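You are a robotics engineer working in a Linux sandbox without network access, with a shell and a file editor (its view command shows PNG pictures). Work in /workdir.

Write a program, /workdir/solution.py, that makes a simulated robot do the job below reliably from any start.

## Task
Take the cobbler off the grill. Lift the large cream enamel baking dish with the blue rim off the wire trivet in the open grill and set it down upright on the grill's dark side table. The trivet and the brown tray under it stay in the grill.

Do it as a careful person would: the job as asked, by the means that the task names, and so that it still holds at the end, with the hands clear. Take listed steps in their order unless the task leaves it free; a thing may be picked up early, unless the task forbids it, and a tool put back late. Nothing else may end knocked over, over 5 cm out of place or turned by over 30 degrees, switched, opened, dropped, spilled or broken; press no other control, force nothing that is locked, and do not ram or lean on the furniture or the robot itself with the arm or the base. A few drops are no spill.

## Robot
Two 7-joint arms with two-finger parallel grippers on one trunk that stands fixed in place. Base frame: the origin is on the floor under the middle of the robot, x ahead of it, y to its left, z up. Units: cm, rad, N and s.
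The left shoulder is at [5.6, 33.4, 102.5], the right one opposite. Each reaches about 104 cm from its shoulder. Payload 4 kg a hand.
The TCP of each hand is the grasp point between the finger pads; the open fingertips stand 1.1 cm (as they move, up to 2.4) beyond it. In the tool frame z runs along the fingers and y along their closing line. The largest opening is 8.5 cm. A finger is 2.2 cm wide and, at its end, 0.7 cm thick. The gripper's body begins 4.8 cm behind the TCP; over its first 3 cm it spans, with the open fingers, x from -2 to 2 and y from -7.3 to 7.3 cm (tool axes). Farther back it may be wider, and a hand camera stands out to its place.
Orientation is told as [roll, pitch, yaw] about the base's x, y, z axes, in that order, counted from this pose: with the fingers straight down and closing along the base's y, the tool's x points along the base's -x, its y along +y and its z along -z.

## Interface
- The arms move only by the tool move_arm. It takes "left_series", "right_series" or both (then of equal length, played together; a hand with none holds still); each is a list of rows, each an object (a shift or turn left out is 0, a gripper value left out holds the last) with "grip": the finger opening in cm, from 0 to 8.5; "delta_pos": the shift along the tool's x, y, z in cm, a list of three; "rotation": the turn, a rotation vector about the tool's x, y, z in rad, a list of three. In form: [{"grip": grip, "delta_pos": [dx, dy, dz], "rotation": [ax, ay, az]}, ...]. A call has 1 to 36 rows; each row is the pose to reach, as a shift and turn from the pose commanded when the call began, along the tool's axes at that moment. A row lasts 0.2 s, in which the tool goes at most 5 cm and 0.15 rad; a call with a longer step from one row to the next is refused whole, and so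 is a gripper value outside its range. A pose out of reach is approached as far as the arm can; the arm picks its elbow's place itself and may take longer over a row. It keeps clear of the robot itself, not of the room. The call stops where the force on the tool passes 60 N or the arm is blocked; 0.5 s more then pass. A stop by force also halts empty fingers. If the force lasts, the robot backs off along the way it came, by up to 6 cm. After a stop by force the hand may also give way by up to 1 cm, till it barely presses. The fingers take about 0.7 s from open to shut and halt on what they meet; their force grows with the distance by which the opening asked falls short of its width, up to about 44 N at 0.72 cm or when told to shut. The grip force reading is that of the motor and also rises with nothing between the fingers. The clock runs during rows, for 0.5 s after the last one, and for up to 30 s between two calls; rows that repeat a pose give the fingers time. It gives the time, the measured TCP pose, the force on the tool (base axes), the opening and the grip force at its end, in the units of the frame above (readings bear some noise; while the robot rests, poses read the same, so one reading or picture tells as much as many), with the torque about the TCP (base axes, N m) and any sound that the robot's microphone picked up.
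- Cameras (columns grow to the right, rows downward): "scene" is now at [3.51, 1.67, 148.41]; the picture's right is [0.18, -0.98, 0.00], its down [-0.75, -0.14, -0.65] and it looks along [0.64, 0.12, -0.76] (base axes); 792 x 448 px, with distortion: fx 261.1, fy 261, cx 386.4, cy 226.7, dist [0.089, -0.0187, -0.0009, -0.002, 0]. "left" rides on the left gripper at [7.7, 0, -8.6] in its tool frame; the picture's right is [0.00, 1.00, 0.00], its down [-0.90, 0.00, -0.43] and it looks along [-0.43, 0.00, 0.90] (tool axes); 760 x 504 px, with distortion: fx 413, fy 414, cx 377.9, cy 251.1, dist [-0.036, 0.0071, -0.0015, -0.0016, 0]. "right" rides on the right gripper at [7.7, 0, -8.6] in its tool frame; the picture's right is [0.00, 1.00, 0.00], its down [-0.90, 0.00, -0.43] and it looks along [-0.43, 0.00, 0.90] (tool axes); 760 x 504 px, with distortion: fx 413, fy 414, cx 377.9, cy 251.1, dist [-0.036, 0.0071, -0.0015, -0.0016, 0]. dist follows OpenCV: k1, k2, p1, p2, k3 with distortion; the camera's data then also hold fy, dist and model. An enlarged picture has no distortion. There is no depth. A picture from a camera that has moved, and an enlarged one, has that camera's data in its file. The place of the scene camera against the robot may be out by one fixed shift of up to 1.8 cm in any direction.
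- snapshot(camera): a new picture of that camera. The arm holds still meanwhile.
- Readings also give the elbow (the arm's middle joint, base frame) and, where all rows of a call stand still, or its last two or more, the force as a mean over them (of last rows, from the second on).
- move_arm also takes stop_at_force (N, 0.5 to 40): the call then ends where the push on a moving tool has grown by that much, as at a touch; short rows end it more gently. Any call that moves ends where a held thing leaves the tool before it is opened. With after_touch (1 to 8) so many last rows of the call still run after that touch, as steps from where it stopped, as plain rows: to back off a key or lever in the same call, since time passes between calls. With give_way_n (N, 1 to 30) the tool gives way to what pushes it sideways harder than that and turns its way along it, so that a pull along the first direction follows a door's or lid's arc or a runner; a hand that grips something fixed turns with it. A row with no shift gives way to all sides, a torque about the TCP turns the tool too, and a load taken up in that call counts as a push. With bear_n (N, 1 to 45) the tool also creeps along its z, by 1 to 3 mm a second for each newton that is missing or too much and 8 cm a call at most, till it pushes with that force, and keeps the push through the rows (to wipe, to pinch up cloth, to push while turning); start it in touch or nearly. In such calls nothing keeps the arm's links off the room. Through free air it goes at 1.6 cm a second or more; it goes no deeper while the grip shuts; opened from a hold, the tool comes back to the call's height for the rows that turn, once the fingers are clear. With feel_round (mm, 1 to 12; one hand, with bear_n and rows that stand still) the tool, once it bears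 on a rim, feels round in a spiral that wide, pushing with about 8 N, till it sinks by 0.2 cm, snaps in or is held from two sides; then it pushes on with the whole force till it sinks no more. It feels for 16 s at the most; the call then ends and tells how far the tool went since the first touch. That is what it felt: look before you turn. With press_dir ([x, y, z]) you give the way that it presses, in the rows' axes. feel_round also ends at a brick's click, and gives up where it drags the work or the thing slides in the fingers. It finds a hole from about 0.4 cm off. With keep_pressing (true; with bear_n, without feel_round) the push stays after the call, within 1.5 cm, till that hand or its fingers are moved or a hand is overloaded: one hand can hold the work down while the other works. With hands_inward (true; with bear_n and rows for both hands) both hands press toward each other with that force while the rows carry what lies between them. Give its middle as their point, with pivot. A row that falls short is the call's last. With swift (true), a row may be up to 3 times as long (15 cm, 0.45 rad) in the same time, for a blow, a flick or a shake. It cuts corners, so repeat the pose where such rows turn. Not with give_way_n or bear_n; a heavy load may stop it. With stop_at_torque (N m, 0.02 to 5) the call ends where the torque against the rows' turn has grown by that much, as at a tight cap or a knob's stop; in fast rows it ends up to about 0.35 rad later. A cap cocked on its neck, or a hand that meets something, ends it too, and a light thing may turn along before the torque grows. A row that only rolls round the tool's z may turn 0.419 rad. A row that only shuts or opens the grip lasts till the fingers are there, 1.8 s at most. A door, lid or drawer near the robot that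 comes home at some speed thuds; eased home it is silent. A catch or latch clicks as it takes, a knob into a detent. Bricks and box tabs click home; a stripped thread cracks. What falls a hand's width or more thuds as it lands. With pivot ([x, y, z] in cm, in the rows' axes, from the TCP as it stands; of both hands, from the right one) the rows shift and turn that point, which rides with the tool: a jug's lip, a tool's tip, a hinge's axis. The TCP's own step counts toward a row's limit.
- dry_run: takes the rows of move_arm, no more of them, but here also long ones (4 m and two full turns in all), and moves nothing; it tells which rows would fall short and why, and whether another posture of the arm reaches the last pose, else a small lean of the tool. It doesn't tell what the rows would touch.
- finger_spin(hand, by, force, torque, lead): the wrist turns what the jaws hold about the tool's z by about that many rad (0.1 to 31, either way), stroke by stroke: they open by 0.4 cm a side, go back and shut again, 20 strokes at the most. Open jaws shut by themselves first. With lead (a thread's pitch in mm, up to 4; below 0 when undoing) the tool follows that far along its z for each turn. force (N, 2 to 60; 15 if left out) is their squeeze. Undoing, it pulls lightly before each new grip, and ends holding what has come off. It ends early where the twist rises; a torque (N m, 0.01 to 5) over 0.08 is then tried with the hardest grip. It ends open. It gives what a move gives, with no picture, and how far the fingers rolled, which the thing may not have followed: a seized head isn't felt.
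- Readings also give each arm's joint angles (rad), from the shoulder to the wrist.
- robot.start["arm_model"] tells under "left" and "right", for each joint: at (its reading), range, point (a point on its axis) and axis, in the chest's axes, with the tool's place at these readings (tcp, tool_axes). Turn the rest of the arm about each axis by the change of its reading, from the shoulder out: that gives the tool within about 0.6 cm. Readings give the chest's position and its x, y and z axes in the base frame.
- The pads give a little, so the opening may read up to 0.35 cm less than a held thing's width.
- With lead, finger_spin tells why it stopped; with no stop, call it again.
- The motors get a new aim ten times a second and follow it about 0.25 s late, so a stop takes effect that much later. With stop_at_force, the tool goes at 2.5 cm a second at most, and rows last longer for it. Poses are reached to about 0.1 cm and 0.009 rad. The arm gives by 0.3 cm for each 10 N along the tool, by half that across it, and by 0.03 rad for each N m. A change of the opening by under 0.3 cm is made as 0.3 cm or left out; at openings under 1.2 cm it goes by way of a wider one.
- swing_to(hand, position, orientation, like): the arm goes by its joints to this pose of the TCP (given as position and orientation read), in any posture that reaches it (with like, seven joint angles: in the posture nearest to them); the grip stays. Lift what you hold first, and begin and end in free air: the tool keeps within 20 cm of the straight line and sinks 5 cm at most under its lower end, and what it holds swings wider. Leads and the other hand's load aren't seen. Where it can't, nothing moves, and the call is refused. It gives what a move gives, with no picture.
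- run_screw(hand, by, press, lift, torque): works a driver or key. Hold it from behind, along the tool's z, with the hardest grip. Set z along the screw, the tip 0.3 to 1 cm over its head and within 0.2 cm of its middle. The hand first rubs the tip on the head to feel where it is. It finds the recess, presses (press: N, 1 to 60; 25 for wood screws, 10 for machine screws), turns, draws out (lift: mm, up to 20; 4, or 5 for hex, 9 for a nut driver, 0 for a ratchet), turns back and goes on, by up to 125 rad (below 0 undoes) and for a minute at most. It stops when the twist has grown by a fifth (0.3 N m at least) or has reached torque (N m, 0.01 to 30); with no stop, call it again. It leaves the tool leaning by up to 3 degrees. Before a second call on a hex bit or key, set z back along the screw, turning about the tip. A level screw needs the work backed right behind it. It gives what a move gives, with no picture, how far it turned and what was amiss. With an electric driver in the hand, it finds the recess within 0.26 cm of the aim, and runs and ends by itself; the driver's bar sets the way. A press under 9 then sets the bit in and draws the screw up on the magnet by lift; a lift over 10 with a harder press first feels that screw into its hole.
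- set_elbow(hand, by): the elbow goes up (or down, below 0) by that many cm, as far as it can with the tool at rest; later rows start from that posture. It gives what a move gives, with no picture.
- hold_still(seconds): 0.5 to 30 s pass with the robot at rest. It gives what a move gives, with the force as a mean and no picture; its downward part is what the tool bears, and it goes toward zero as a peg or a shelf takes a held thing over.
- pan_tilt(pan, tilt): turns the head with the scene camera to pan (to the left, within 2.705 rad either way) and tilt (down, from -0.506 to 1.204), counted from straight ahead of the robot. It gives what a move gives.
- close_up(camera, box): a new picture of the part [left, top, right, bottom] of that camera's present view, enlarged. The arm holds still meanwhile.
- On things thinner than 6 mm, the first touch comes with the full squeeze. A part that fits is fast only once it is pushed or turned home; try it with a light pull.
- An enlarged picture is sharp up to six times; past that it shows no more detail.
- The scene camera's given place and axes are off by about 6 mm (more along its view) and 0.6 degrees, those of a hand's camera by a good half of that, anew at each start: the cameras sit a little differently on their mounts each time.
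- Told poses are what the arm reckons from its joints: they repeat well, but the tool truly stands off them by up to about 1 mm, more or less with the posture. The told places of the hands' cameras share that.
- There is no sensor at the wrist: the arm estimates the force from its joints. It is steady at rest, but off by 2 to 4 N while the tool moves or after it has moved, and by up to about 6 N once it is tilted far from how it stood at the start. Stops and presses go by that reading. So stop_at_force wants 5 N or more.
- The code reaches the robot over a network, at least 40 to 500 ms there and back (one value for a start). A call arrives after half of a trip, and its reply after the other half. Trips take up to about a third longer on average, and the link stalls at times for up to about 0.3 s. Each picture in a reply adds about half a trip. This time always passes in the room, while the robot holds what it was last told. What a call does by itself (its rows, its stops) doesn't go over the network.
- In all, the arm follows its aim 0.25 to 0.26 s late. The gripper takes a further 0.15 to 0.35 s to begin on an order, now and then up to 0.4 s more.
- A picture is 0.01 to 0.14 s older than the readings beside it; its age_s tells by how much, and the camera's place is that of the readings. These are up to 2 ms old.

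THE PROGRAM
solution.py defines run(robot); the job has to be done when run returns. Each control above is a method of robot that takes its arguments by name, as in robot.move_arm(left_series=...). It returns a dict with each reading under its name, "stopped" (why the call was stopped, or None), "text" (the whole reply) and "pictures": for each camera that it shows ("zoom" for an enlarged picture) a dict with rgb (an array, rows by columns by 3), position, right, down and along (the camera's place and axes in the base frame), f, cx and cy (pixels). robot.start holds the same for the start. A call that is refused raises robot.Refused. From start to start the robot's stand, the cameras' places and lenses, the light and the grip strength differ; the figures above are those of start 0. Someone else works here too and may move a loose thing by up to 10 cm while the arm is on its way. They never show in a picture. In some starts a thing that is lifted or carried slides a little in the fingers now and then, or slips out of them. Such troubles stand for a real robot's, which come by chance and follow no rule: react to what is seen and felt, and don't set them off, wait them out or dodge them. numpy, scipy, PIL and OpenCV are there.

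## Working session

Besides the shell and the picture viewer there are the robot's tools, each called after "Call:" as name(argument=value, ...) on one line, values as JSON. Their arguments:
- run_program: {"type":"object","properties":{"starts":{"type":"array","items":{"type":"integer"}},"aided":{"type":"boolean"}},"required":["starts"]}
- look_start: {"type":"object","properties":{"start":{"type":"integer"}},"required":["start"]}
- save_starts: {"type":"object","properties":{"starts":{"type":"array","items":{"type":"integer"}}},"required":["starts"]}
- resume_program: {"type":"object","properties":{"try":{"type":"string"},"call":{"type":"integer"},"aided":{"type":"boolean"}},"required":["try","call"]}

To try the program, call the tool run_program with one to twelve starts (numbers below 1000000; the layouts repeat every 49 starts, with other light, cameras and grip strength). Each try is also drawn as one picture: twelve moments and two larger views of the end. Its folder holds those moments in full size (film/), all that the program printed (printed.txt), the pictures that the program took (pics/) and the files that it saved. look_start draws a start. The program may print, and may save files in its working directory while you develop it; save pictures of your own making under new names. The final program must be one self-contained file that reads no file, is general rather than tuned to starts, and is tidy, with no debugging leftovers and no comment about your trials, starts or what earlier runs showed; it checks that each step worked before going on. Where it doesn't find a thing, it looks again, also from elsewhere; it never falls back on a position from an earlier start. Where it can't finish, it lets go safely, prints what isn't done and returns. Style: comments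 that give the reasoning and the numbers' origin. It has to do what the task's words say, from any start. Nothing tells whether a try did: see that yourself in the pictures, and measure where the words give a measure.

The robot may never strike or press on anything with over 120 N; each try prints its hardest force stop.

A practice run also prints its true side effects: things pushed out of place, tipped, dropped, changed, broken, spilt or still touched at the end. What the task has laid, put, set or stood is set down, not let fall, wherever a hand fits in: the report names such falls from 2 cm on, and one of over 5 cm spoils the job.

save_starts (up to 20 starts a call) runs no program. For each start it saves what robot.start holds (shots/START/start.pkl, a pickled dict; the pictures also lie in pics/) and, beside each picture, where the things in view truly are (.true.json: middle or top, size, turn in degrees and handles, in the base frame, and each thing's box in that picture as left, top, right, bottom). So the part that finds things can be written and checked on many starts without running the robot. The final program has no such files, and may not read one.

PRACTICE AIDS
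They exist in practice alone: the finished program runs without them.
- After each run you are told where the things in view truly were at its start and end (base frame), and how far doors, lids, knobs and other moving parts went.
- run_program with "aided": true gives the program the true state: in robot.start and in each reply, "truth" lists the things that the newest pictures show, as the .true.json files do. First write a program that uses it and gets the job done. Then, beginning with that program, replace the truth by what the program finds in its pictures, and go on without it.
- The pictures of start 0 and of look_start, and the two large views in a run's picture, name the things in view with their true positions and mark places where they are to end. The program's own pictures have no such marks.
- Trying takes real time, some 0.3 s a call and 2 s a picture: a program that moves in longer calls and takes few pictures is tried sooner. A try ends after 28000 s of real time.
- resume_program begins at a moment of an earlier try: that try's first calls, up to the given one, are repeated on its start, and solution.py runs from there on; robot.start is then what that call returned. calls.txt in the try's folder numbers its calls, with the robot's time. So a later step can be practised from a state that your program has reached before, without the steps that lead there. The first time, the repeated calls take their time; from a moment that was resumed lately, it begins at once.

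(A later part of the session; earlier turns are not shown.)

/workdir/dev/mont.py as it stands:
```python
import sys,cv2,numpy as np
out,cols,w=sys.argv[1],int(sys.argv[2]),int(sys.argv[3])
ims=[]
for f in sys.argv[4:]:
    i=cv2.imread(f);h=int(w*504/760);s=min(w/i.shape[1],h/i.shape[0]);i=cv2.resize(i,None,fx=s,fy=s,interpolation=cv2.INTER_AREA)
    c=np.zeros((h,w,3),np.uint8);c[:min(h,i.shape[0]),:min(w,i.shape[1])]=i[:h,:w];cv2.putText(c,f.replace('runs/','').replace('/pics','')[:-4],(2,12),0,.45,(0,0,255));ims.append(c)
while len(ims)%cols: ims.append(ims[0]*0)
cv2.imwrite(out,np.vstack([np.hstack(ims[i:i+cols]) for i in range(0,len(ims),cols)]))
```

View /workdir/dev/m0.png

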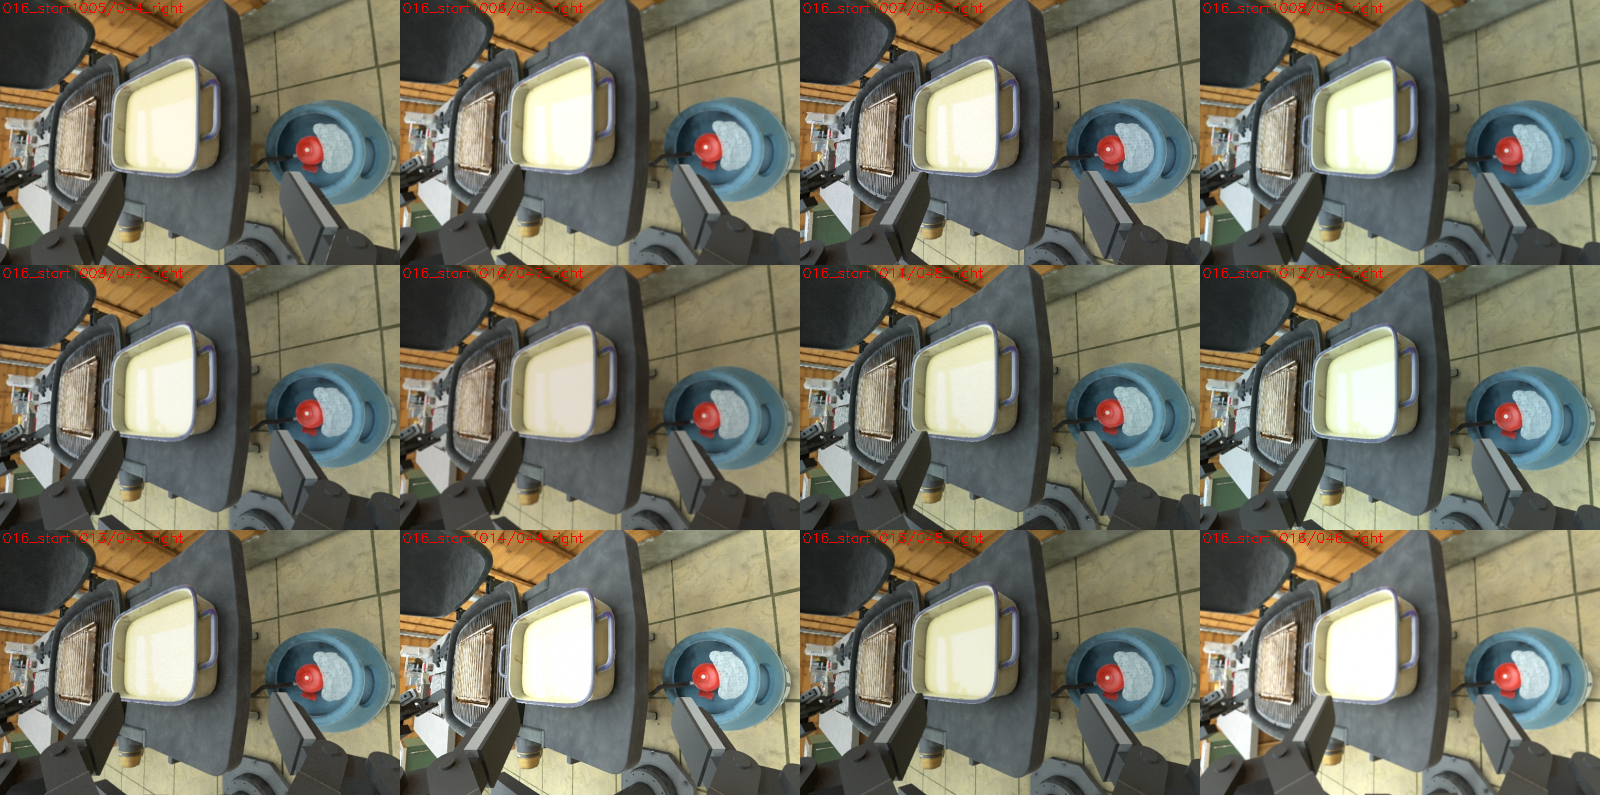

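Call:
run_program(starts=[20029,20030,20031,20032,20033,20034,20035,20036,20037,20038,20039,20040])

```text
start 20029: the program ran to its end; ended at 92 s after 35 calls; force stops 0; side effects: none; picture: runs/017_start20029/film.png
truly, at the start (base frame, cm): large enamel baking dish middle [65.5, 27.8, 96.1], turned -90.0 degrees; grill side table top [65.0, -31.0, 88.5], turned -90.0 degrees; igniter button middle [40.0, 60.0, 81.2], slid to -0.0 (shut 0.0, open 0.6); main burner knob middle [38.6, -9.4, 84.8], turned to 0.0 degrees (shut 0.0, open 160.0); side table bolt middle [44.6, -24.1, 83.2], slid to -0.0 (shut 0.0, open 8.6); middle burner knob middle [38.3, -2.9, 79.5], turned to 0.0 degrees (shut 0.0, open 160.0); cast-iron grate middle [65.5, 47.0, 88.2], turned -90.0 degrees
truly, at the end (base frame, cm): large enamel baking dish middle [64.8, -30.9, 92.0], turned -89.0 degrees; grill side table top [65.0, -31.0, 88.5], turned -90.0 degrees; cast-iron grate middle [65.5, 8.6, 88.2], turned -90.0 degrees; main burner knob middle [38.6, -9.4, 84.8], turned to 0.0 degrees (shut 0.0, open 160.0); middle burner knob middle [38.3, -2.9, 79.5], turned to 0.0 degrees (shut 0.0, open 160.0); side table bolt middle [44.6, -24.1, 83.2], slid to 0.0 (shut 0.0, open 8.6); folding side table middle [65.2, -31.1, 86.4], turned to 0.2 degrees (shut 88.0, open 0.0); roasting trivet middle [65.5, 27.8, 90.9], turned -90.0 degrees; heat-shield tray middle [65.5, 27.8, 89.6], turned -90.0 degrees
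truly, parts that move: igniter button slides from 0 (shut) to 6 (open) mm: -0 at the start, -0 to -0 on the way, -0 at the end; main burner knob turns from 0 (shut) to 160 (open) degrees: 0 at the start, 0 to 0 on the way, 0 at the end; side table bolt slides from 0 (shut) to 86 (open) mm: -0 at the start, -0 to -0 on the way, 0 at the end; middle burner knob turns from 0 (shut) to 160 (open) degrees: 0 at the start, 0 to 0 on the way, 0 at the end; folding side table turns from 88 (shut) to 0 (open) degrees: 0.2 at the start, 0.2 to 0.3 on the way, 0.2 at the end; grease drawer slides from 0 (shut) to 240 (open) mm: 0 at the start, 0 to 0 on the way, 0 at the end; grill lid turns from 0 (shut) to 88 (open) degrees: 88 at the start, 88 to 88 on the way, 88 at the end; gas regulator switch turns from 0 (shut) to 90 (open) degrees: 0 at the start, 0 to 0 on the way, 0 at the end
Done: the dish stands on the side table and the hands are clear.

start 20030: the program ran to its end; ended at 102 s after 36 calls; force stops 0; side effects: none; picture: runs/017_start20030/film.png
truly, at the start (base frame, cm): large enamel baking dish middle [70.5, 32.8, 96.1], turned -90.0 degrees; grill side table top [70.0, -26.0, 88.5], turned -90.0 degrees; side table bolt middle [49.6, -19.1, 83.2], slid to -0.0 (shut 0.0, open 8.6); main burner knob middle [43.6, -4.4, 84.8], turned to 0.0 degrees (shut 0.0, open 160.0); middle burner knob middle [43.3, 2.1, 79.5], turned to 0.0 degrees (shut 0.0, open 160.0); folding side table middle [70.2, -26.1, 86.4], turned to 0.2 degrees (shut 88.0, open 0.0); igniter button middle [45.0, 65.0, 81.2], slid to -0.0 (shut 0.0, open 0.6)
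truly, at the end (base frame, cm): large enamel baking dish middle [69.8, -25.7, 92.0], turned -88.0 degrees; grill side table top [70.0, -26.0, 88.5], turned -90.0 degrees; cast-iron grate middle [70.5, 13.6, 88.2], turned -90.0 degrees; main burner knob middle [43.6, -4.4, 84.8], turned to 0.0 degrees (shut 0.0, open 160.0); middle burner knob middle [43.3, 2.1, 79.5], turned to 0.0 degrees (shut 0.0, open 160.0); side table bolt middle [49.6, -19.1, 83.2], slid to 0.0 (shut 0.0, open 8.6); folding side table middle [70.2, -26.1, 86.4], turned to 0.2 degrees (shut 88.0, open 0.0); roasting trivet middle [70.5, 32.8, 90.9], turned -90.0 degrees; heat-shield tray middle [70.5, 32.8, 89.6], turned -90.0 degrees
truly, parts that move: side table bolt slides from 0 (shut) to 86 (open) mm: -0 at the start, -0 to -0 on the way, 0 at the end; main burner knob turns from 0 (shut) to 160 (open) degrees: 0 at the start, 0 to 0 on the way, 0 at the end; middle burner knob turns from 0 (shut) to 160 (open) degrees: 0 at the start, 0 to 0 on the way, 0 at the end; folding side table turns from 88 (shut) to 0 (open) degrees: 0.2 at the start, 0.2 to 0.2 on the way, 0.2 at the end; igniter button slides from 0 (shut) to 6 (open) mm: -0 at the start, -0 to -0 on the way, -0 at the end; grease drawer slides from 0 (shut) to 240 (open) mm: 0 at the start, 0 to 0 on the way, 0 at the end; grill lid turns from 0 (shut) to 88 (open) degrees: 88 at the start, 88 to 88 on the way, 88 at the end; gas regulator switch turns from 0 (shut) to 90 (open) degrees: 0 at the start, 0 to 0 on the way, 0 at the end
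Done: the dish stands on the side table and the hands are clear.

start 20031: the program ran to its end; ended at 98 s after 34 calls; force stops 0; side effects: none; picture: runs/017_start20031/film.png
truly, at the start (base frame, cm): large enamel baking dish middle [70.5, 27.8, 96.1], turned -90.0 degrees; grill side table top [70.0, -31.0, 88.5], turned -90.0 degrees; main burner knob middle [43.6, -9.4, 84.8], turned to 0.0 degrees (shut 0.0, open 160.0); side table bolt middle [49.6, -24.1, 83.2], slid to -0.0 (shut 0.0, open 8.6); igniter button middle [45.0, 60.0, 81.2], slid to -0.0 (shut 0.0, open 0.6); middle burner knob middle [43.3, -2.9, 79.5], turned to 0.0 degrees (shut 0.0, open 160.0); folding side table middle [70.2, -31.1, 86.4], turned to 0.2 degrees (shut 88.0, open 0.0)
truly, at the end (base frame, cm): large enamel baking dish middle [70.2, -30.9, 92.0], turned -90.0 degrees; grill side table top [70.0, -31.0, 88.5], turned -90.0 degrees; cast-iron grate middle [70.5, 8.6, 88.2], turned -90.0 degrees; main burner knob middle [43.6, -9.4, 84.8], turned to 0.0 degrees (shut 0.0, open 160.0); middle burner knob middle [43.3, -2.9, 79.5], turned to 0.0 degrees (shut 0.0, open 160.0); side table bolt middle [49.6, -24.1, 83.2], slid to 0.0 (shut 0.0, open 8.6); folding side table middle [70.2, -31.1, 86.4], turned to 0.2 degrees (shut 88.0, open 0.0); roasting trivet middle [70.5, 27.8, 90.9], turned -90.0 degrees; heat-shield tray middle [70.5, 27.8, 89.6], turned -90.0 degrees
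truly, parts that move: main burner knob turns from 0 (shut) to 160 (open) degrees: 0 at the start, 0 to 0 on the way, 0 at the end; side table bolt slides from 0 (shut) to 86 (open) mm: -0 at the start, -0 to -0 on the way, 0 at the end; igniter button slides from 0 (shut) to 6 (open) mm: -0 at the start, -0 to -0 on the way, -0 at the end; middle burner knob turns from 0 (shut) to 160 (open) degrees: 0 at the start, 0 to 0 on the way, 0 at the end; folding side table turns from 88 (shut) to 0 (open) degrees: 0.2 at the start, 0.2 to 0.2 on the way, 0.2 at the end; grease drawer slides from 0 (shut) to 240 (open) mm: 0 at the start, 0 to 0 on the way, 0 at the end; grill lid turns from 0 (shut) to 88 (open) degrees: 88 at the start, 88 to 88 on the way, 88 at the end; gas regulator switch turns from 0 (shut) to 90 (open) degrees: 0 at the start, 0 to 0 on the way, 0 at the end
Done: the dish stands on the side table and the hands are clear.

start 20032: the program ran to its end; ended at 108 s after 35 calls; force stops 0; side effects: none; picture: runs/017_start20032/film.png
truly, at the start (base frame, cm): large enamel baking dish middle [65.5, 27.8, 96.1], turned -90.0 degrees; grill side table top [65.0, -31.0, 88.5], turned -90.0 degrees; main burner knob middle [38.6, -9.4, 84.8], turned to 0.0 degrees (shut 0.0, open 160.0); side table bolt middle [44.6, -24.1, 83.2], slid to -0.0 (shut 0.0, open 8.6); igniter button middle [40.0, 60.0, 81.2], slid to -0.0 (shut 0.0, open 0.6); middle burner knob middle [38.3, -2.9, 79.5], turned to 0.0 degrees (shut 0.0, open 160.0)
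truly, at the end (base frame, cm): large enamel baking dish middle [64.7, -31.1, 92.0], turned -90.0 degrees; grill side table top [65.0, -31.0, 88.5], turned -90.0 degrees; cast-iron grate middle [65.5, 8.6, 88.2], turned -90.0 degrees; main burner knob middle [38.6, -9.4, 84.8], turned to 0.0 degrees (shut 0.0, open 160.0); middle burner knob middle [38.3, -2.9, 79.5], turned to 0.0 degrees (shut 0.0, open 160.0); side table bolt middle [44.6, -24.1, 83.2], slid to 0.0 (shut 0.0, open 8.6); folding side table middle [65.2, -31.1, 86.4], turned to 0.2 degrees (shut 88.0, open 0.0); roasting trivet middle [65.5, 27.8, 90.9], turned -90.0 degrees; heat-shield tray middle [65.5, 27.8, 89.6], turned -90.0 degrees
truly, parts that move: main burner knob turns from 0 (shut) to 160 (open) degrees: 0 at the start, 0 to 0 on the way, 0 at the end; side table bolt slides from 0 (shut) to 86 (open) mm: -0 at the start, -0 to -0 on the way, 0 at the end; igniter button slides from 0 (shut) to 6 (open) mm: -0 at the start, -0 to -0 on the way, -0 at the end; middle burner knob turns from 0 (shut) to 160 (open) degrees: 0 at the start, 0 to 0 on the way, 0 at the end; folding side table turns from 88 (shut) to 0 (open) degrees: 0.2 at the start, 0.2 to 0.2 on the way, 0.2 at the end; grease drawer slides from 0 (shut) to 240 (open) mm: 0 at the start, 0 to 0 on the way, 0 at the end; grill lid turns from 0 (shut) to 88 (open) degrees: 88 at the start, 88 to 88 on the way, 88 at the end; gas regulator switch turns from 0 (shut) to 90 (open) degrees: 0 at the start, 0 to 0 on the way, 0 at the end
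Done: the dish stands on the side table and the hands are clear.

start 20033: the program ran to its end; ended at 93 s after 35 calls; force stops 0; side effects: none; picture: runs/017_start20033/film.png
truly, at the start (base frame, cm): large enamel baking dish middle [70.5, 32.8, 96.1], turned -90.0 degrees; grill side table top [70.0, -26.0, 88.5], turned -90.0 degrees; main burner knob middle [43.6, -4.4, 84.8], turned to 0.0 degrees (shut 0.0, open 160.0); side table bolt middle [49.6, -19.1, 83.2], slid to -0.0 (shut 0.0, open 8.6); middle burner knob middle [43.3, 2.1, 79.5], turned to 0.0 degrees (shut 0.0, open 160.0); folding side table middle [70.2, -26.1, 86.4], turned to 0.2 degrees (shut 88.0, open 0.0); igniter button middle [45.0, 65.0, 81.2], slid to -0.0 (shut 0.0, open 0.6); cast-iron grate middle [70.5, 13.6, 88.2], turned -90.0 degrees
truly, at the end (base frame, cm): large enamel baking dish middle [70.0, -26.4, 92.0], turned -90.0 degrees; grill side table top [70.0, -26.0, 88.5], turned -90.0 degrees; cast-iron grate middle [70.5, 13.6, 88.2], turned -90.0 degrees; main burner knob middle [43.6, -4.4, 84.8], turned to 0.0 degrees (shut 0.0, open 160.0); middle burner knob middle [43.3, 2.1, 79.5], turned to 0.0 degrees (shut 0.0, open 160.0); side table bolt middle [49.6, -19.1, 83.2], slid to 0.0 (shut 0.0, open 8.6); folding side table middle [70.2, -26.1, 86.4], turned to 0.2 degrees (shut 88.0, open 0.0); roasting trivet middle [70.5, 32.8, 90.9], turned -90.0 degrees; heat-shield tray middle [70.5, 32.8, 89.6], turned -90.0 degrees
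truly, parts that move: main burner knob turns from 0 (shut) to 160 (open) degrees: 0 at the start, 0 to 0 on the way, 0 at the end; side table bolt slides from 0 (shut) to 86 (open) mm: -0 at the start, -0 to -0 on the way, 0 at the end; middle burner knob turns from 0 (shut) to 160 (open) degrees: 0 at the start, 0 to 0 on the way, 0 at the end; folding side table turns from 88 (shut) to 0 (open) degrees: 0.2 at the start, 0.2 to 0.2 on the way, 0.2 at the end; igniter button slides from 0 (shut) to 6 (open) mm: -0 at the start, -0 to -0 on the way, -0 at the end; grease drawer slides from 0 (shut) to 240 (open) mm: 0 at the start, 0 to 0 on the way, 0 at the end; grill lid turns from 0 (shut) to 88 (open) degrees: 88 at the start, 88 to 88 on the way, 88 at the end; gas regulator switch turns from 0 (shut) to 90 (open) degrees: 0 at the start, 0 to 0 on the way, 0 at the end
Done: the dish stands on the side table and the hands are clear.

start 20034: the program ran to its end; ended at 98 s after 35 calls; force stops 0; side effects: none; picture: runs/017_start20034/film.png
truly, at the start (base frame, cm): large enamel baking dish middle [70.5, 27.8, 96.1], turned -90.0 degrees; grill side table top [70.0, -31.0, 88.5], turned -90.0 degrees; main burner knob middle [43.6, -9.4, 84.8], turned to 0.0 degrees (shut 0.0, open 160.0); side table bolt middle [49.6, -24.1, 83.2], slid to -0.0 (shut 0.0, open 8.6); middle burner knob middle [43.3, -2.9, 79.5], turned to 0.0 degrees (shut 0.0, open 160.0); igniter button middle [45.0, 60.0, 81.2], slid to -0.0 (shut 0.0, open 0.6); folding side table middle [70.2, -31.1, 86.4], turned to 0.2 degrees (shut 88.0, open 0.0); cast-iron grate middle [70.5, 8.6, 88.2], turned -90.0 degrees
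truly, at the end (base frame, cm): large enamel baking dish middle [69.4, -30.9, 92.0], turned -89.0 degrees; grill side table top [70.0, -31.0, 88.5], turned -90.0 degrees; cast-iron grate middle [70.5, 8.6, 88.2], turned -90.0 degrees; main burner knob middle [43.6, -9.4, 84.8], turned to 0.0 degrees (shut 0.0, open 160.0); middle burner knob middle [43.3, -2.9, 79.5], turned to 0.0 degrees (shut 0.0, open 160.0); side table bolt middle [49.6, -24.1, 83.2], slid to 0.0 (shut 0.0, open 8.6); folding side table middle [70.2, -31.1, 86.4], turned to 0.2 degrees (shut 88.0, open 0.0); roasting trivet middle [70.5, 27.8, 90.9], turned -90.0 degrees; heat-shield tray middle [70.5, 27.8, 89.6], turned -90.0 degrees
truly, parts that move: main burner knob turns from 0 (shut) to 160 (open) degrees: 0 at the start, 0 to 0 on the way, 0 at the end; side table bolt slides from 0 (shut) to 86 (open) mm: -0 at the start, -0 to -0 on the way, 0 at the end; middle burner knob turns from 0 (shut) to 160 (open) degrees: 0 at the start, 0 to 0 on the way, 0 at the end; igniter button slides from 0 (shut) to 6 (open) mm: -0 at the start, -0 to -0 on the way, -0 at the end; folding side table turns from 88 (shut) to 0 (open) degrees: 0.2 at the start, 0.2 to 0.2 on the way, 0.2 at the end; grease drawer slides from 0 (shut) to 240 (open) mm: 0 at the start, 0 to 0 on the way, 0 at the end; grill lid turns from 0 (shut) to 88 (open) degrees: 88 at the start, 88 to 88 on the way, 88 at the end; gas regulator switch turns from 0 (shut) to 90 (open) degrees: 0 at the start, 0 to 0 on the way, 0 at the end
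Done: the dish stands on the side table and the hands are clear.

start 20035: the program ran to its end; ended at 101 s after 36 calls; force stops 0; side effects: none; picture: runs/017_start20035/film.png
truly, at the start (base frame, cm): large enamel baking dish middle [70.5, 32.8, 96.1], turned -90.0 degrees; grill side table top [70.0, -26.0, 88.5], turned -90.0 degrees; igniter button middle [45.0, 65.0, 81.2], slid to -0.0 (shut 0.0, open 0.6); main burner knob middle [43.6, -4.4, 84.8], turned to 0.0 degrees (shut 0.0, open 160.0); side table bolt middle [49.6, -19.1, 83.2], slid to -0.0 (shut 0.0, open 8.6)
truly, at the end (base frame, cm): large enamel baking dish middle [69.9, -25.9, 92.0], turned -90.0 degrees; grill side table top [70.0, -26.0, 88.5], turned -90.0 degrees; cast-iron grate middle [70.5, 13.6, 88.2], turned -90.0 degrees; main burner knob middle [43.6, -4.4, 84.8], turned to 0.0 degrees (shut 0.0, open 160.0); middle burner knob middle [43.3, 2.1, 79.5], turned to 0.0 degrees (shut 0.0, open 160.0); side table bolt middle [49.6, -19.1, 83.2], slid to 0.0 (shut 0.0, open 8.6); folding side table middle [70.2, -26.1, 86.4], turned to 0.2 degrees (shut 88.0, open 0.0); roasting trivet middle [70.5, 32.8, 90.9], turned -90.0 degrees; heat-shield tray middle [70.5, 32.8, 89.6], turned -90.0 degrees
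truly, parts that move: igniter button slides from 0 (shut) to 6 (open) mm: -0 at the start, -0 to -0 on the way, -0 at the end; main burner knob turns from 0 (shut) to 160 (open) degrees: 0 at the start, 0 to 0 on the way, 0 at the end; side table bolt slides from 0 (shut) to 86 (open) mm: -0 at the start, -0 to -0 on the way, 0 at the end; middle burner knob turns from 0 (shut) to 160 (open) degrees: 0 at the start, 0 to 0 on the way, 0 at the end; folding side table turns from 88 (shut) to 0 (open) degrees: 0.2 at the start, 0.2 to 0.2 on the way, 0.2 at the end; grease drawer slides from 0 (shut) to 240 (open) mm: 0 at the start, 0 to 0 on the way, 0 at the end; grill lid turns from 0 (shut) to 88 (open) degrees: 88 at the start, 88 to 88 on the way, 88 at the end; gas regulator switch turns from 0 (shut) to 90 (open) degrees: 0 at the start, 0 to 0 on the way, 0 at the end
Done: the dish stands on the side table and the hands are clear.

start 20036: the program ran to its end; ended at 87 s after 36 calls; force stops 0; side effects: none; picture: runs/017_start20036/film.png
truly, at the start (base frame, cm): large enamel baking dish middle [70.5, 27.8, 96.1], turned -90.0 degrees; grill side table top [70.0, -31.0, 88.5], turned -90.0 degrees; main burner knob middle [43.6, -9.4, 84.8], turned to 0.0 degrees (shut 0.0, open 160.0); side table bolt middle [49.6, -24.1, 83.2], slid to -0.0 (shut 0.0, open 8.6); igniter button middle [45.0, 60.0, 81.2], slid to -0.0 (shut 0.0, open 0.6); middle burner knob middle [43.3, -2.9, 79.5], turned to 0.0 degrees (shut 0.0, open 160.0); folding side table middle [70.2, -31.1, 86.4], turned to 0.2 degrees (shut 88.0, open 0.0)
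truly, at the end (base frame, cm): large enamel baking dish middle [70.0, -31.2, 92.0], turned -90.0 degrees; grill side table top [70.0, -31.0, 88.5], turned -90.0 degrees; cast-iron grate middle [70.5, 8.6, 88.2], turned -90.0 degrees; main burner knob middle [43.6, -9.4, 84.8], turned to 0.0 degrees (shut 0.0, open 160.0); middle burner knob middle [43.3, -2.9, 79.5], turned to 0.0 degrees (shut 0.0, open 160.0); side table bolt middle [49.6, -24.1, 83.2], slid to 0.0 (shut 0.0, open 8.6); folding side table middle [70.2, -31.1, 86.4], turned to 0.2 degrees (shut 88.0, open 0.0); roasting trivet middle [70.5, 27.8, 90.9], turned -90.0 degrees; heat-shield tray middle [70.5, 27.8, 89.6], turned -90.0 degrees
truly, parts that move: main burner knob turns from 0 (shut) to 160 (open) degrees: 0 at the start, 0 to 0 on the way, 0 at the end; side table bolt slides from 0 (shut) to 86 (open) mm: -0 at the start, -0 to -0 on the way, 0 at the end; igniter button slides from 0 (shut) to 6 (open) mm: -0 at the start, -0 to -0 on the way, -0 at the end; middle burner knob turns from 0 (shut) to 160 (open) degrees: 0 at the start, 0 to 0 on the way, 0 at the end; folding side table turns from 88 (shut) to 0 (open) degrees: 0.2 at the start, 0.2 to 0.2 on the way, 0.2 at the end; grease drawer slides from 0 (shut) to 240 (open) mm: 0 at the start, 0 to 0 on the way, 0 at the end; grill lid turns from 0 (shut) to 88 (open) degrees: 88 at the start, 88 to 88 on the way, 88 at the end; gas regulator switch turns from 0 (shut) to 90 (open) degrees: 0 at the start, 0 to 0 on the way, 0 at the end
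Done: the dish stands on the side table and the hands are clear.

start 20037: the program ran to its end; ended at 94 s after 35 calls; force stops 0; side effects: none; picture: runs/017_start20037/film.png
truly, at the start (base frame, cm): large enamel baking dish middle [70.5, 27.8, 96.1], turned -90.0 degrees; grill side table top [70.0, -31.0, 88.5], turned -90.0 degrees; main burner knob middle [43.6, -9.4, 84.8], turned to 0.0 degrees (shut 0.0, open 160.0); side table bolt middle [49.6, -24.1, 83.2], slid to -0.0 (shut 0.0, open 8.6); middle burner knob middle [43.3, -2.9, 79.5], turned to 0.0 degrees (shut 0.0, open 160.0); igniter button middle [45.0, 60.0, 81.2], slid to -0.0 (shut 0.0, open 0.6); folding side table middle [70.2, -31.1, 86.4], turned to 0.2 degrees (shut 88.0, open 0.0); cast-iron grate middle [70.5, 8.6, 88.2], turned -90.0 degrees
truly, at the end (base frame, cm): large enamel baking dish middle [69.4, -31.2, 92.0], turned -89.0 degrees; grill side table top [70.0, -31.0, 88.5], turned -90.0 degrees; cast-iron grate middle [70.5, 8.6, 88.2], turned -90.0 degrees; main burner knob middle [43.6, -9.4, 84.8], turned to 0.0 degrees (shut 0.0, open 160.0); middle burner knob middle [43.3, -2.9, 79.5], turned to 0.0 degrees (shut 0.0, open 160.0); side table bolt middle [49.6, -24.1, 83.2], slid to 0.0 (shut 0.0, open 8.6); folding side table middle [70.2, -31.1, 86.4], turned to 0.2 degrees (shut 88.0, open 0.0); roasting trivet middle [70.5, 27.8, 90.9], turned -90.0 degrees; heat-shield tray middle [70.5, 27.8, 89.6], turned -90.0 degrees
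truly, parts that move: main burner knob turns from 0 (shut) to 160 (open) degrees: 0 at the start, 0 to 0 on the way, 0 at the end; side table bolt slides from 0 (shut) to 86 (open) mm: -0 at the start, -0 to -0 on the way, 0 at the end; middle burner knob turns from 0 (shut) to 160 (open) degrees: 0 at the start, 0 to 0 on the way, 0 at the end; igniter button slides from 0 (shut) to 6 (open) mm: -0 at the start, -0 to -0 on the way, -0 at the end; folding side table turns from 88 (shut) to 0 (open) degrees: 0.2 at the start, 0.2 to 0.3 on the way, 0.2 at the end; grease drawer slides from 0 (shut) to 240 (open) mm: 0 at the start, 0 to 0 on the way, 0 at the end; grill lid turns from 0 (shut) to 88 (open) degrees: 88 at the start, 88 to 88 on the way, 88 at the end; gas regulator switch turns from 0 (shut) to 90 (open) degrees: 0 at the start, 0 to 0 on the way, 0 at the end
Done: the dish stands on the side table and the hands are clear.

start 20038: the program ran to its end; ended at 89 s after 36 calls; force stops 0; side effects: none; picture: runs/017_start20038/film.png
truly, at the start (base frame, cm): large enamel baking dish middle [70.5, 27.8, 96.1], turned -90.0 degrees; grill side table top [70.0, -31.0, 88.5], turned -90.0 degrees; main burner knob middle [43.6, -9.4, 84.8], turned to 0.0 degrees (shut 0.0, open 160.0); side table bolt middle [49.6, -24.1, 83.2], slid to -0.0 (shut 0.0, open 8.6); igniter button middle [45.0, 60.0, 81.2], slid to -0.0 (shut 0.0, open 0.6); middle burner knob middle [43.3, -2.9, 79.5], turned to 0.0 degrees (shut 0.0, open 160.0); folding side table middle [70.2, -31.1, 86.4], turned to 0.2 degrees (shut 88.0, open 0.0)
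truly, at the end (base frame, cm): large enamel baking dish middle [69.8, -31.1, 92.0], turned -90.0 degrees; grill side table top [70.0, -31.0, 88.5], turned -90.0 degrees; cast-iron grate middle [70.5, 8.6, 88.2], turned -90.0 degrees; main burner knob middle [43.6, -9.4, 84.8], turned to 0.0 degrees (shut 0.0, open 160.0); middle burner knob middle [43.3, -2.9, 79.5], turned to 0.0 degrees (shut 0.0, open 160.0); side table bolt middle [49.6, -24.1, 83.2], slid to 0.0 (shut 0.0, open 8.6); folding side table middle [70.2, -31.1, 86.4], turned to 0.2 degrees (shut 88.0, open 0.0); roasting trivet middle [70.5, 27.8, 90.9], turned -90.0 degrees; heat-shield tray middle [70.5, 27.8, 89.6], turned -90.0 degrees
truly, parts that move: main burner knob turns from 0 (shut) to 160 (open) degrees: 0 at the start, 0 to 0 on the way, 0 at the end; side table bolt slides from 0 (shut) to 86 (open) mm: -0 at the start, -0 to -0 on the way, 0 at the end; igniter button slides from 0 (shut) to 6 (open) mm: -0 at the start, -0 to -0 on the way, -0 at the end; middle burner knob turns from 0 (shut) to 160 (open) degrees: 0 at the start, 0 to 0 on the way, 0 at the end; folding side table turns from 88 (shut) to 0 (open) degrees: 0.2 at the start, 0.2 to 0.3 on the way, 0.2 at the end; grease drawer slides from 0 (shut) to 240 (open) mm: 0 at the start, 0 to 0 on the way, 0 at the end; grill lid turns from 0 (shut) to 88 (open) degrees: 88 at the start, 88 to 88 on the way, 88 at the end; gas regulator switch turns from 0 (shut) to 90 (open) degrees: 0 at the start, 0 to 0 on the way, 0 at the end
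Done: the dish stands on the side table and the hands are clear.

start 20039: the program ran to its end; ended at 101 s after 36 calls; force stops 0; side effects: none; picture: runs/017_start20039/film.png
truly, at the start (base frame, cm): large enamel baking dish middle [70.5, 27.8, 96.1], turned -90.0 degrees; grill side table top [70.0, -31.0, 88.5], turned -90.0 degrees; igniter button middle [45.0, 60.0, 81.2], slid to -0.0 (shut 0.0, open 0.6); main burner knob middle [43.6, -9.4, 84.8], turned to 0.0 degrees (shut 0.0, open 160.0); side table bolt middle [49.6, -24.1, 83.2], slid to -0.0 (shut 0.0, open 8.6); middle burner knob middle [43.3, -2.9, 79.5], turned to 0.0 degrees (shut 0.0, open 160.0); folding side table middle [70.2, -31.1, 86.4], turned to 0.2 degrees (shut 88.0, open 0.0)
truly, at the end (base frame, cm): large enamel baking dish middle [69.6, -30.9, 92.0], turned -89.0 degrees; grill side table top [70.0, -31.0, 88.5], turned -90.0 degrees; cast-iron grate middle [70.5, 8.6, 88.2], turned -90.0 degrees; main burner knob middle [43.6, -9.4, 84.8], turned to 0.0 degrees (shut 0.0, open 160.0); middle burner knob middle [43.3, -2.9, 79.5], turned to 0.0 degrees (shut 0.0, open 160.0); side table bolt middle [49.6, -24.1, 83.2], slid to 0.0 (shut 0.0, open 8.6); folding side table middle [70.2, -31.1, 86.4], turned to 0.2 degrees (shut 88.0, open 0.0); roasting trivet middle [70.5, 27.8, 90.9], turned -90.0 degrees; heat-shield tray middle [70.5, 27.8, 89.6], turned -90.0 degrees
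truly, parts that move: igniter button slides from 0 (shut) to 6 (open) mm: -0 at the start, -0 to -0 on the way, -0 at the end; main burner knob turns from 0 (shut) to 160 (open) degrees: 0 at the start, 0 to 0 on the way, 0 at the end; side table bolt slides from 0 (shut) to 86 (open) mm: -0 at the start, -0 to -0 on the way, 0 at the end; middle burner knob turns from 0 (shut) to 160 (open) degrees: 0 at the start, 0 to 0 on the way, 0 at the end; folding side table turns from 88 (shut) to 0 (open) degrees: 0.2 at the start, 0.2 to 0.3 on the way, 0.2 at the end; grease drawer slides from 0 (shut) to 240 (open) mm: 0 at the start, 0 to 0 on the way, 0 at the end; grill lid turns from 0 (shut) to 88 (open) degrees: 88 at the start, 88 to 88 on the way, 88 at the end; gas regulator switch turns from 0 (shut) to 90 (open) degrees: 0 at the start, 0 to 0 on the way, 0 at the end
Done: the dish stands on the side table and the hands are clear.

start 20040: the program ran to its end; ended at 89 s after 35 calls; force stops 0; side effects: none; picture: runs/017_start20040/film.png
truly, at the start (base frame, cm): large enamel baking dish middle [70.5, 27.8, 96.1], turned -90.0 degrees; grill side table top [70.0, -31.0, 88.5], turned -90.0 degrees; main burner knob middle [43.6, -9.4, 84.8], turned to 0.0 degrees (shut 0.0, open 160.0); side table bolt middle [49.6, -24.1, 83.2], slid to -0.0 (shut 0.0, open 8.6); igniter button middle [45.0, 60.0, 81.2], slid to -0.0 (shut 0.0, open 0.6); middle burner knob middle [43.3, -2.9, 79.5], turned to 0.0 degrees (shut 0.0, open 160.0)
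truly, at the end (base frame, cm): large enamel baking dish middle [69.8, -30.8, 92.0], turned -89.0 degrees; grill side table top [70.0, -31.0, 88.5], turned -90.0 degrees; cast-iron grate middle [70.5, 8.6, 88.2], turned -90.0 degrees; main burner knob middle [43.6, -9.4, 84.8], turned to 0.0 degrees (shut 0.0, open 160.0); middle burner knob middle [43.3, -2.9, 79.5], turned to 0.0 degrees (shut 0.0, open 160.0); side table bolt middle [49.6, -24.1, 83.2], slid to 0.0 (shut 0.0, open 8.6); folding side table middle [70.2, -31.1, 86.4], turned to 0.2 degrees (shut 88.0, open 0.0); roasting trivet middle [70.5, 27.8, 90.9], turned -90.0 degrees; heat-shield tray middle [70.5, 27.8, 89.6], turned -90.0 degrees
truly, parts that move: main burner knob turns from 0 (shut) to 160 (open) degrees: 0 at the start, 0 to 0 on the way, 0 at the end; side table bolt slides from 0 (shut) to 86 (open) mm: -0 at the start, -0 to -0 on the way, 0 at the end; igniter button slides from 0 (shut) to 6 (open) mm: -0 at the start, -0 to -0 on the way, -0 at the end; middle burner knob turns from 0 (shut) to 160 (open) degrees: 0 at the start, 0 to 0 on the way, 0 at the end; folding side table turns from 88 (shut) to 0 (open) degrees: 0.2 at the start, 0.2 to 0.2 on the way, 0.2 at the end; grease drawer slides from 0 (shut) to 240 (open) mm: 0 at the start, 0 to 0 on the way, 0 at the end; grill lid turns from 0 (shut) to 88 (open) degrees: 88 at the start, 88 to 88 on the way, 88 at the end; gas regulator switch turns from 0 (shut) to 90 (open) degrees: 0 at the start, 0 to 0 on the way, 0 at the end
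Done: the dish stands on the side table and the hands are clear.
```

```bash
cd /workdir && md5sum solution.py dev/sol.py runs/017_start20040/solution.py; cat runs/01[67]_*/printed.txt | sort | uniq -c; grep -nEi "trial|start [0-9]|earlier|debug|todo" solution.py; python dev/mont.py dev/m0.png 4 360 $(for d in runs/017_*; do ls $d/pics/*_left.png | tail -1; done)
```

```text
c9dc4e0d022f445ec5dd20bee0bb0dab  solution.py
c9dc4e0d022f445ec5dd20bee0bb0dab  dev/sol.py
c9dc4e0d022f445ec5dd20bee0bb0dab  runs/017_start20040/solution.py
     24 Done: the dish stands on the side table and the hands are clear.
```

View /workdir/dev/m0.png

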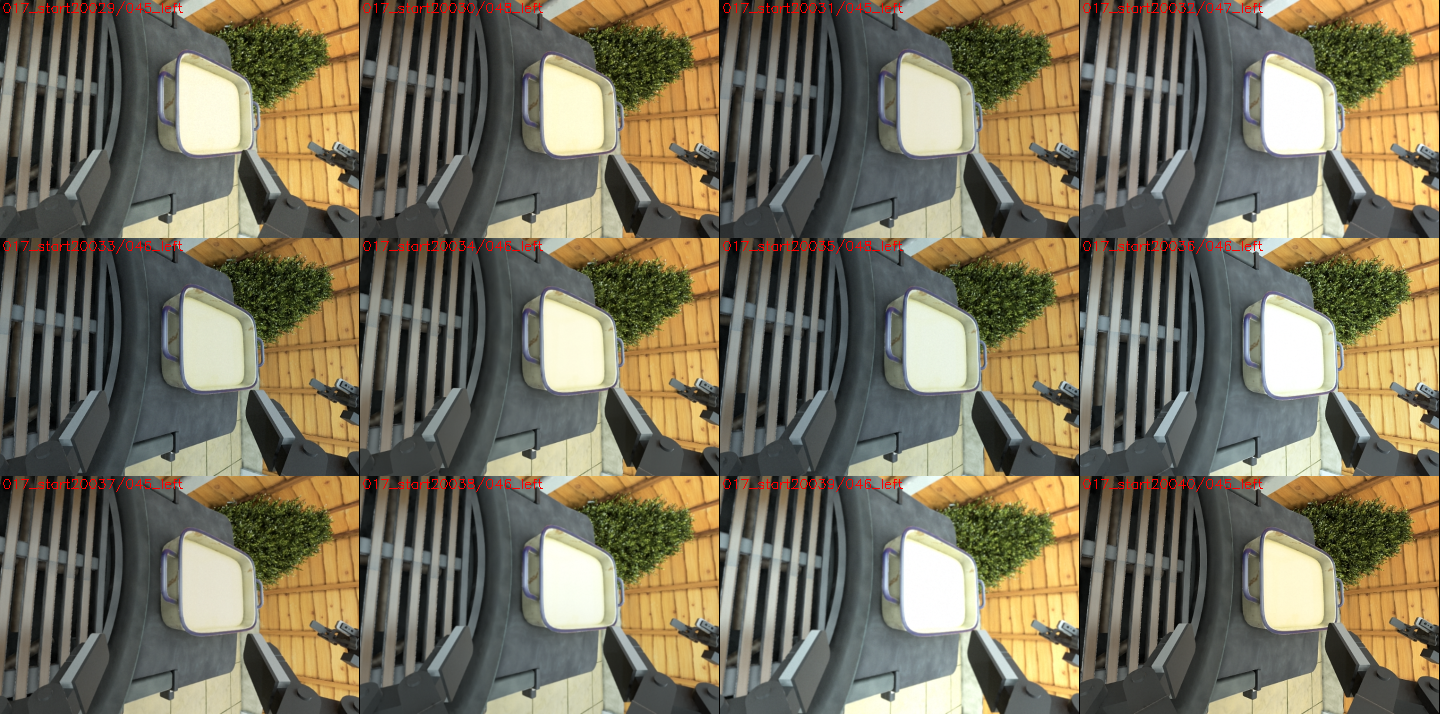

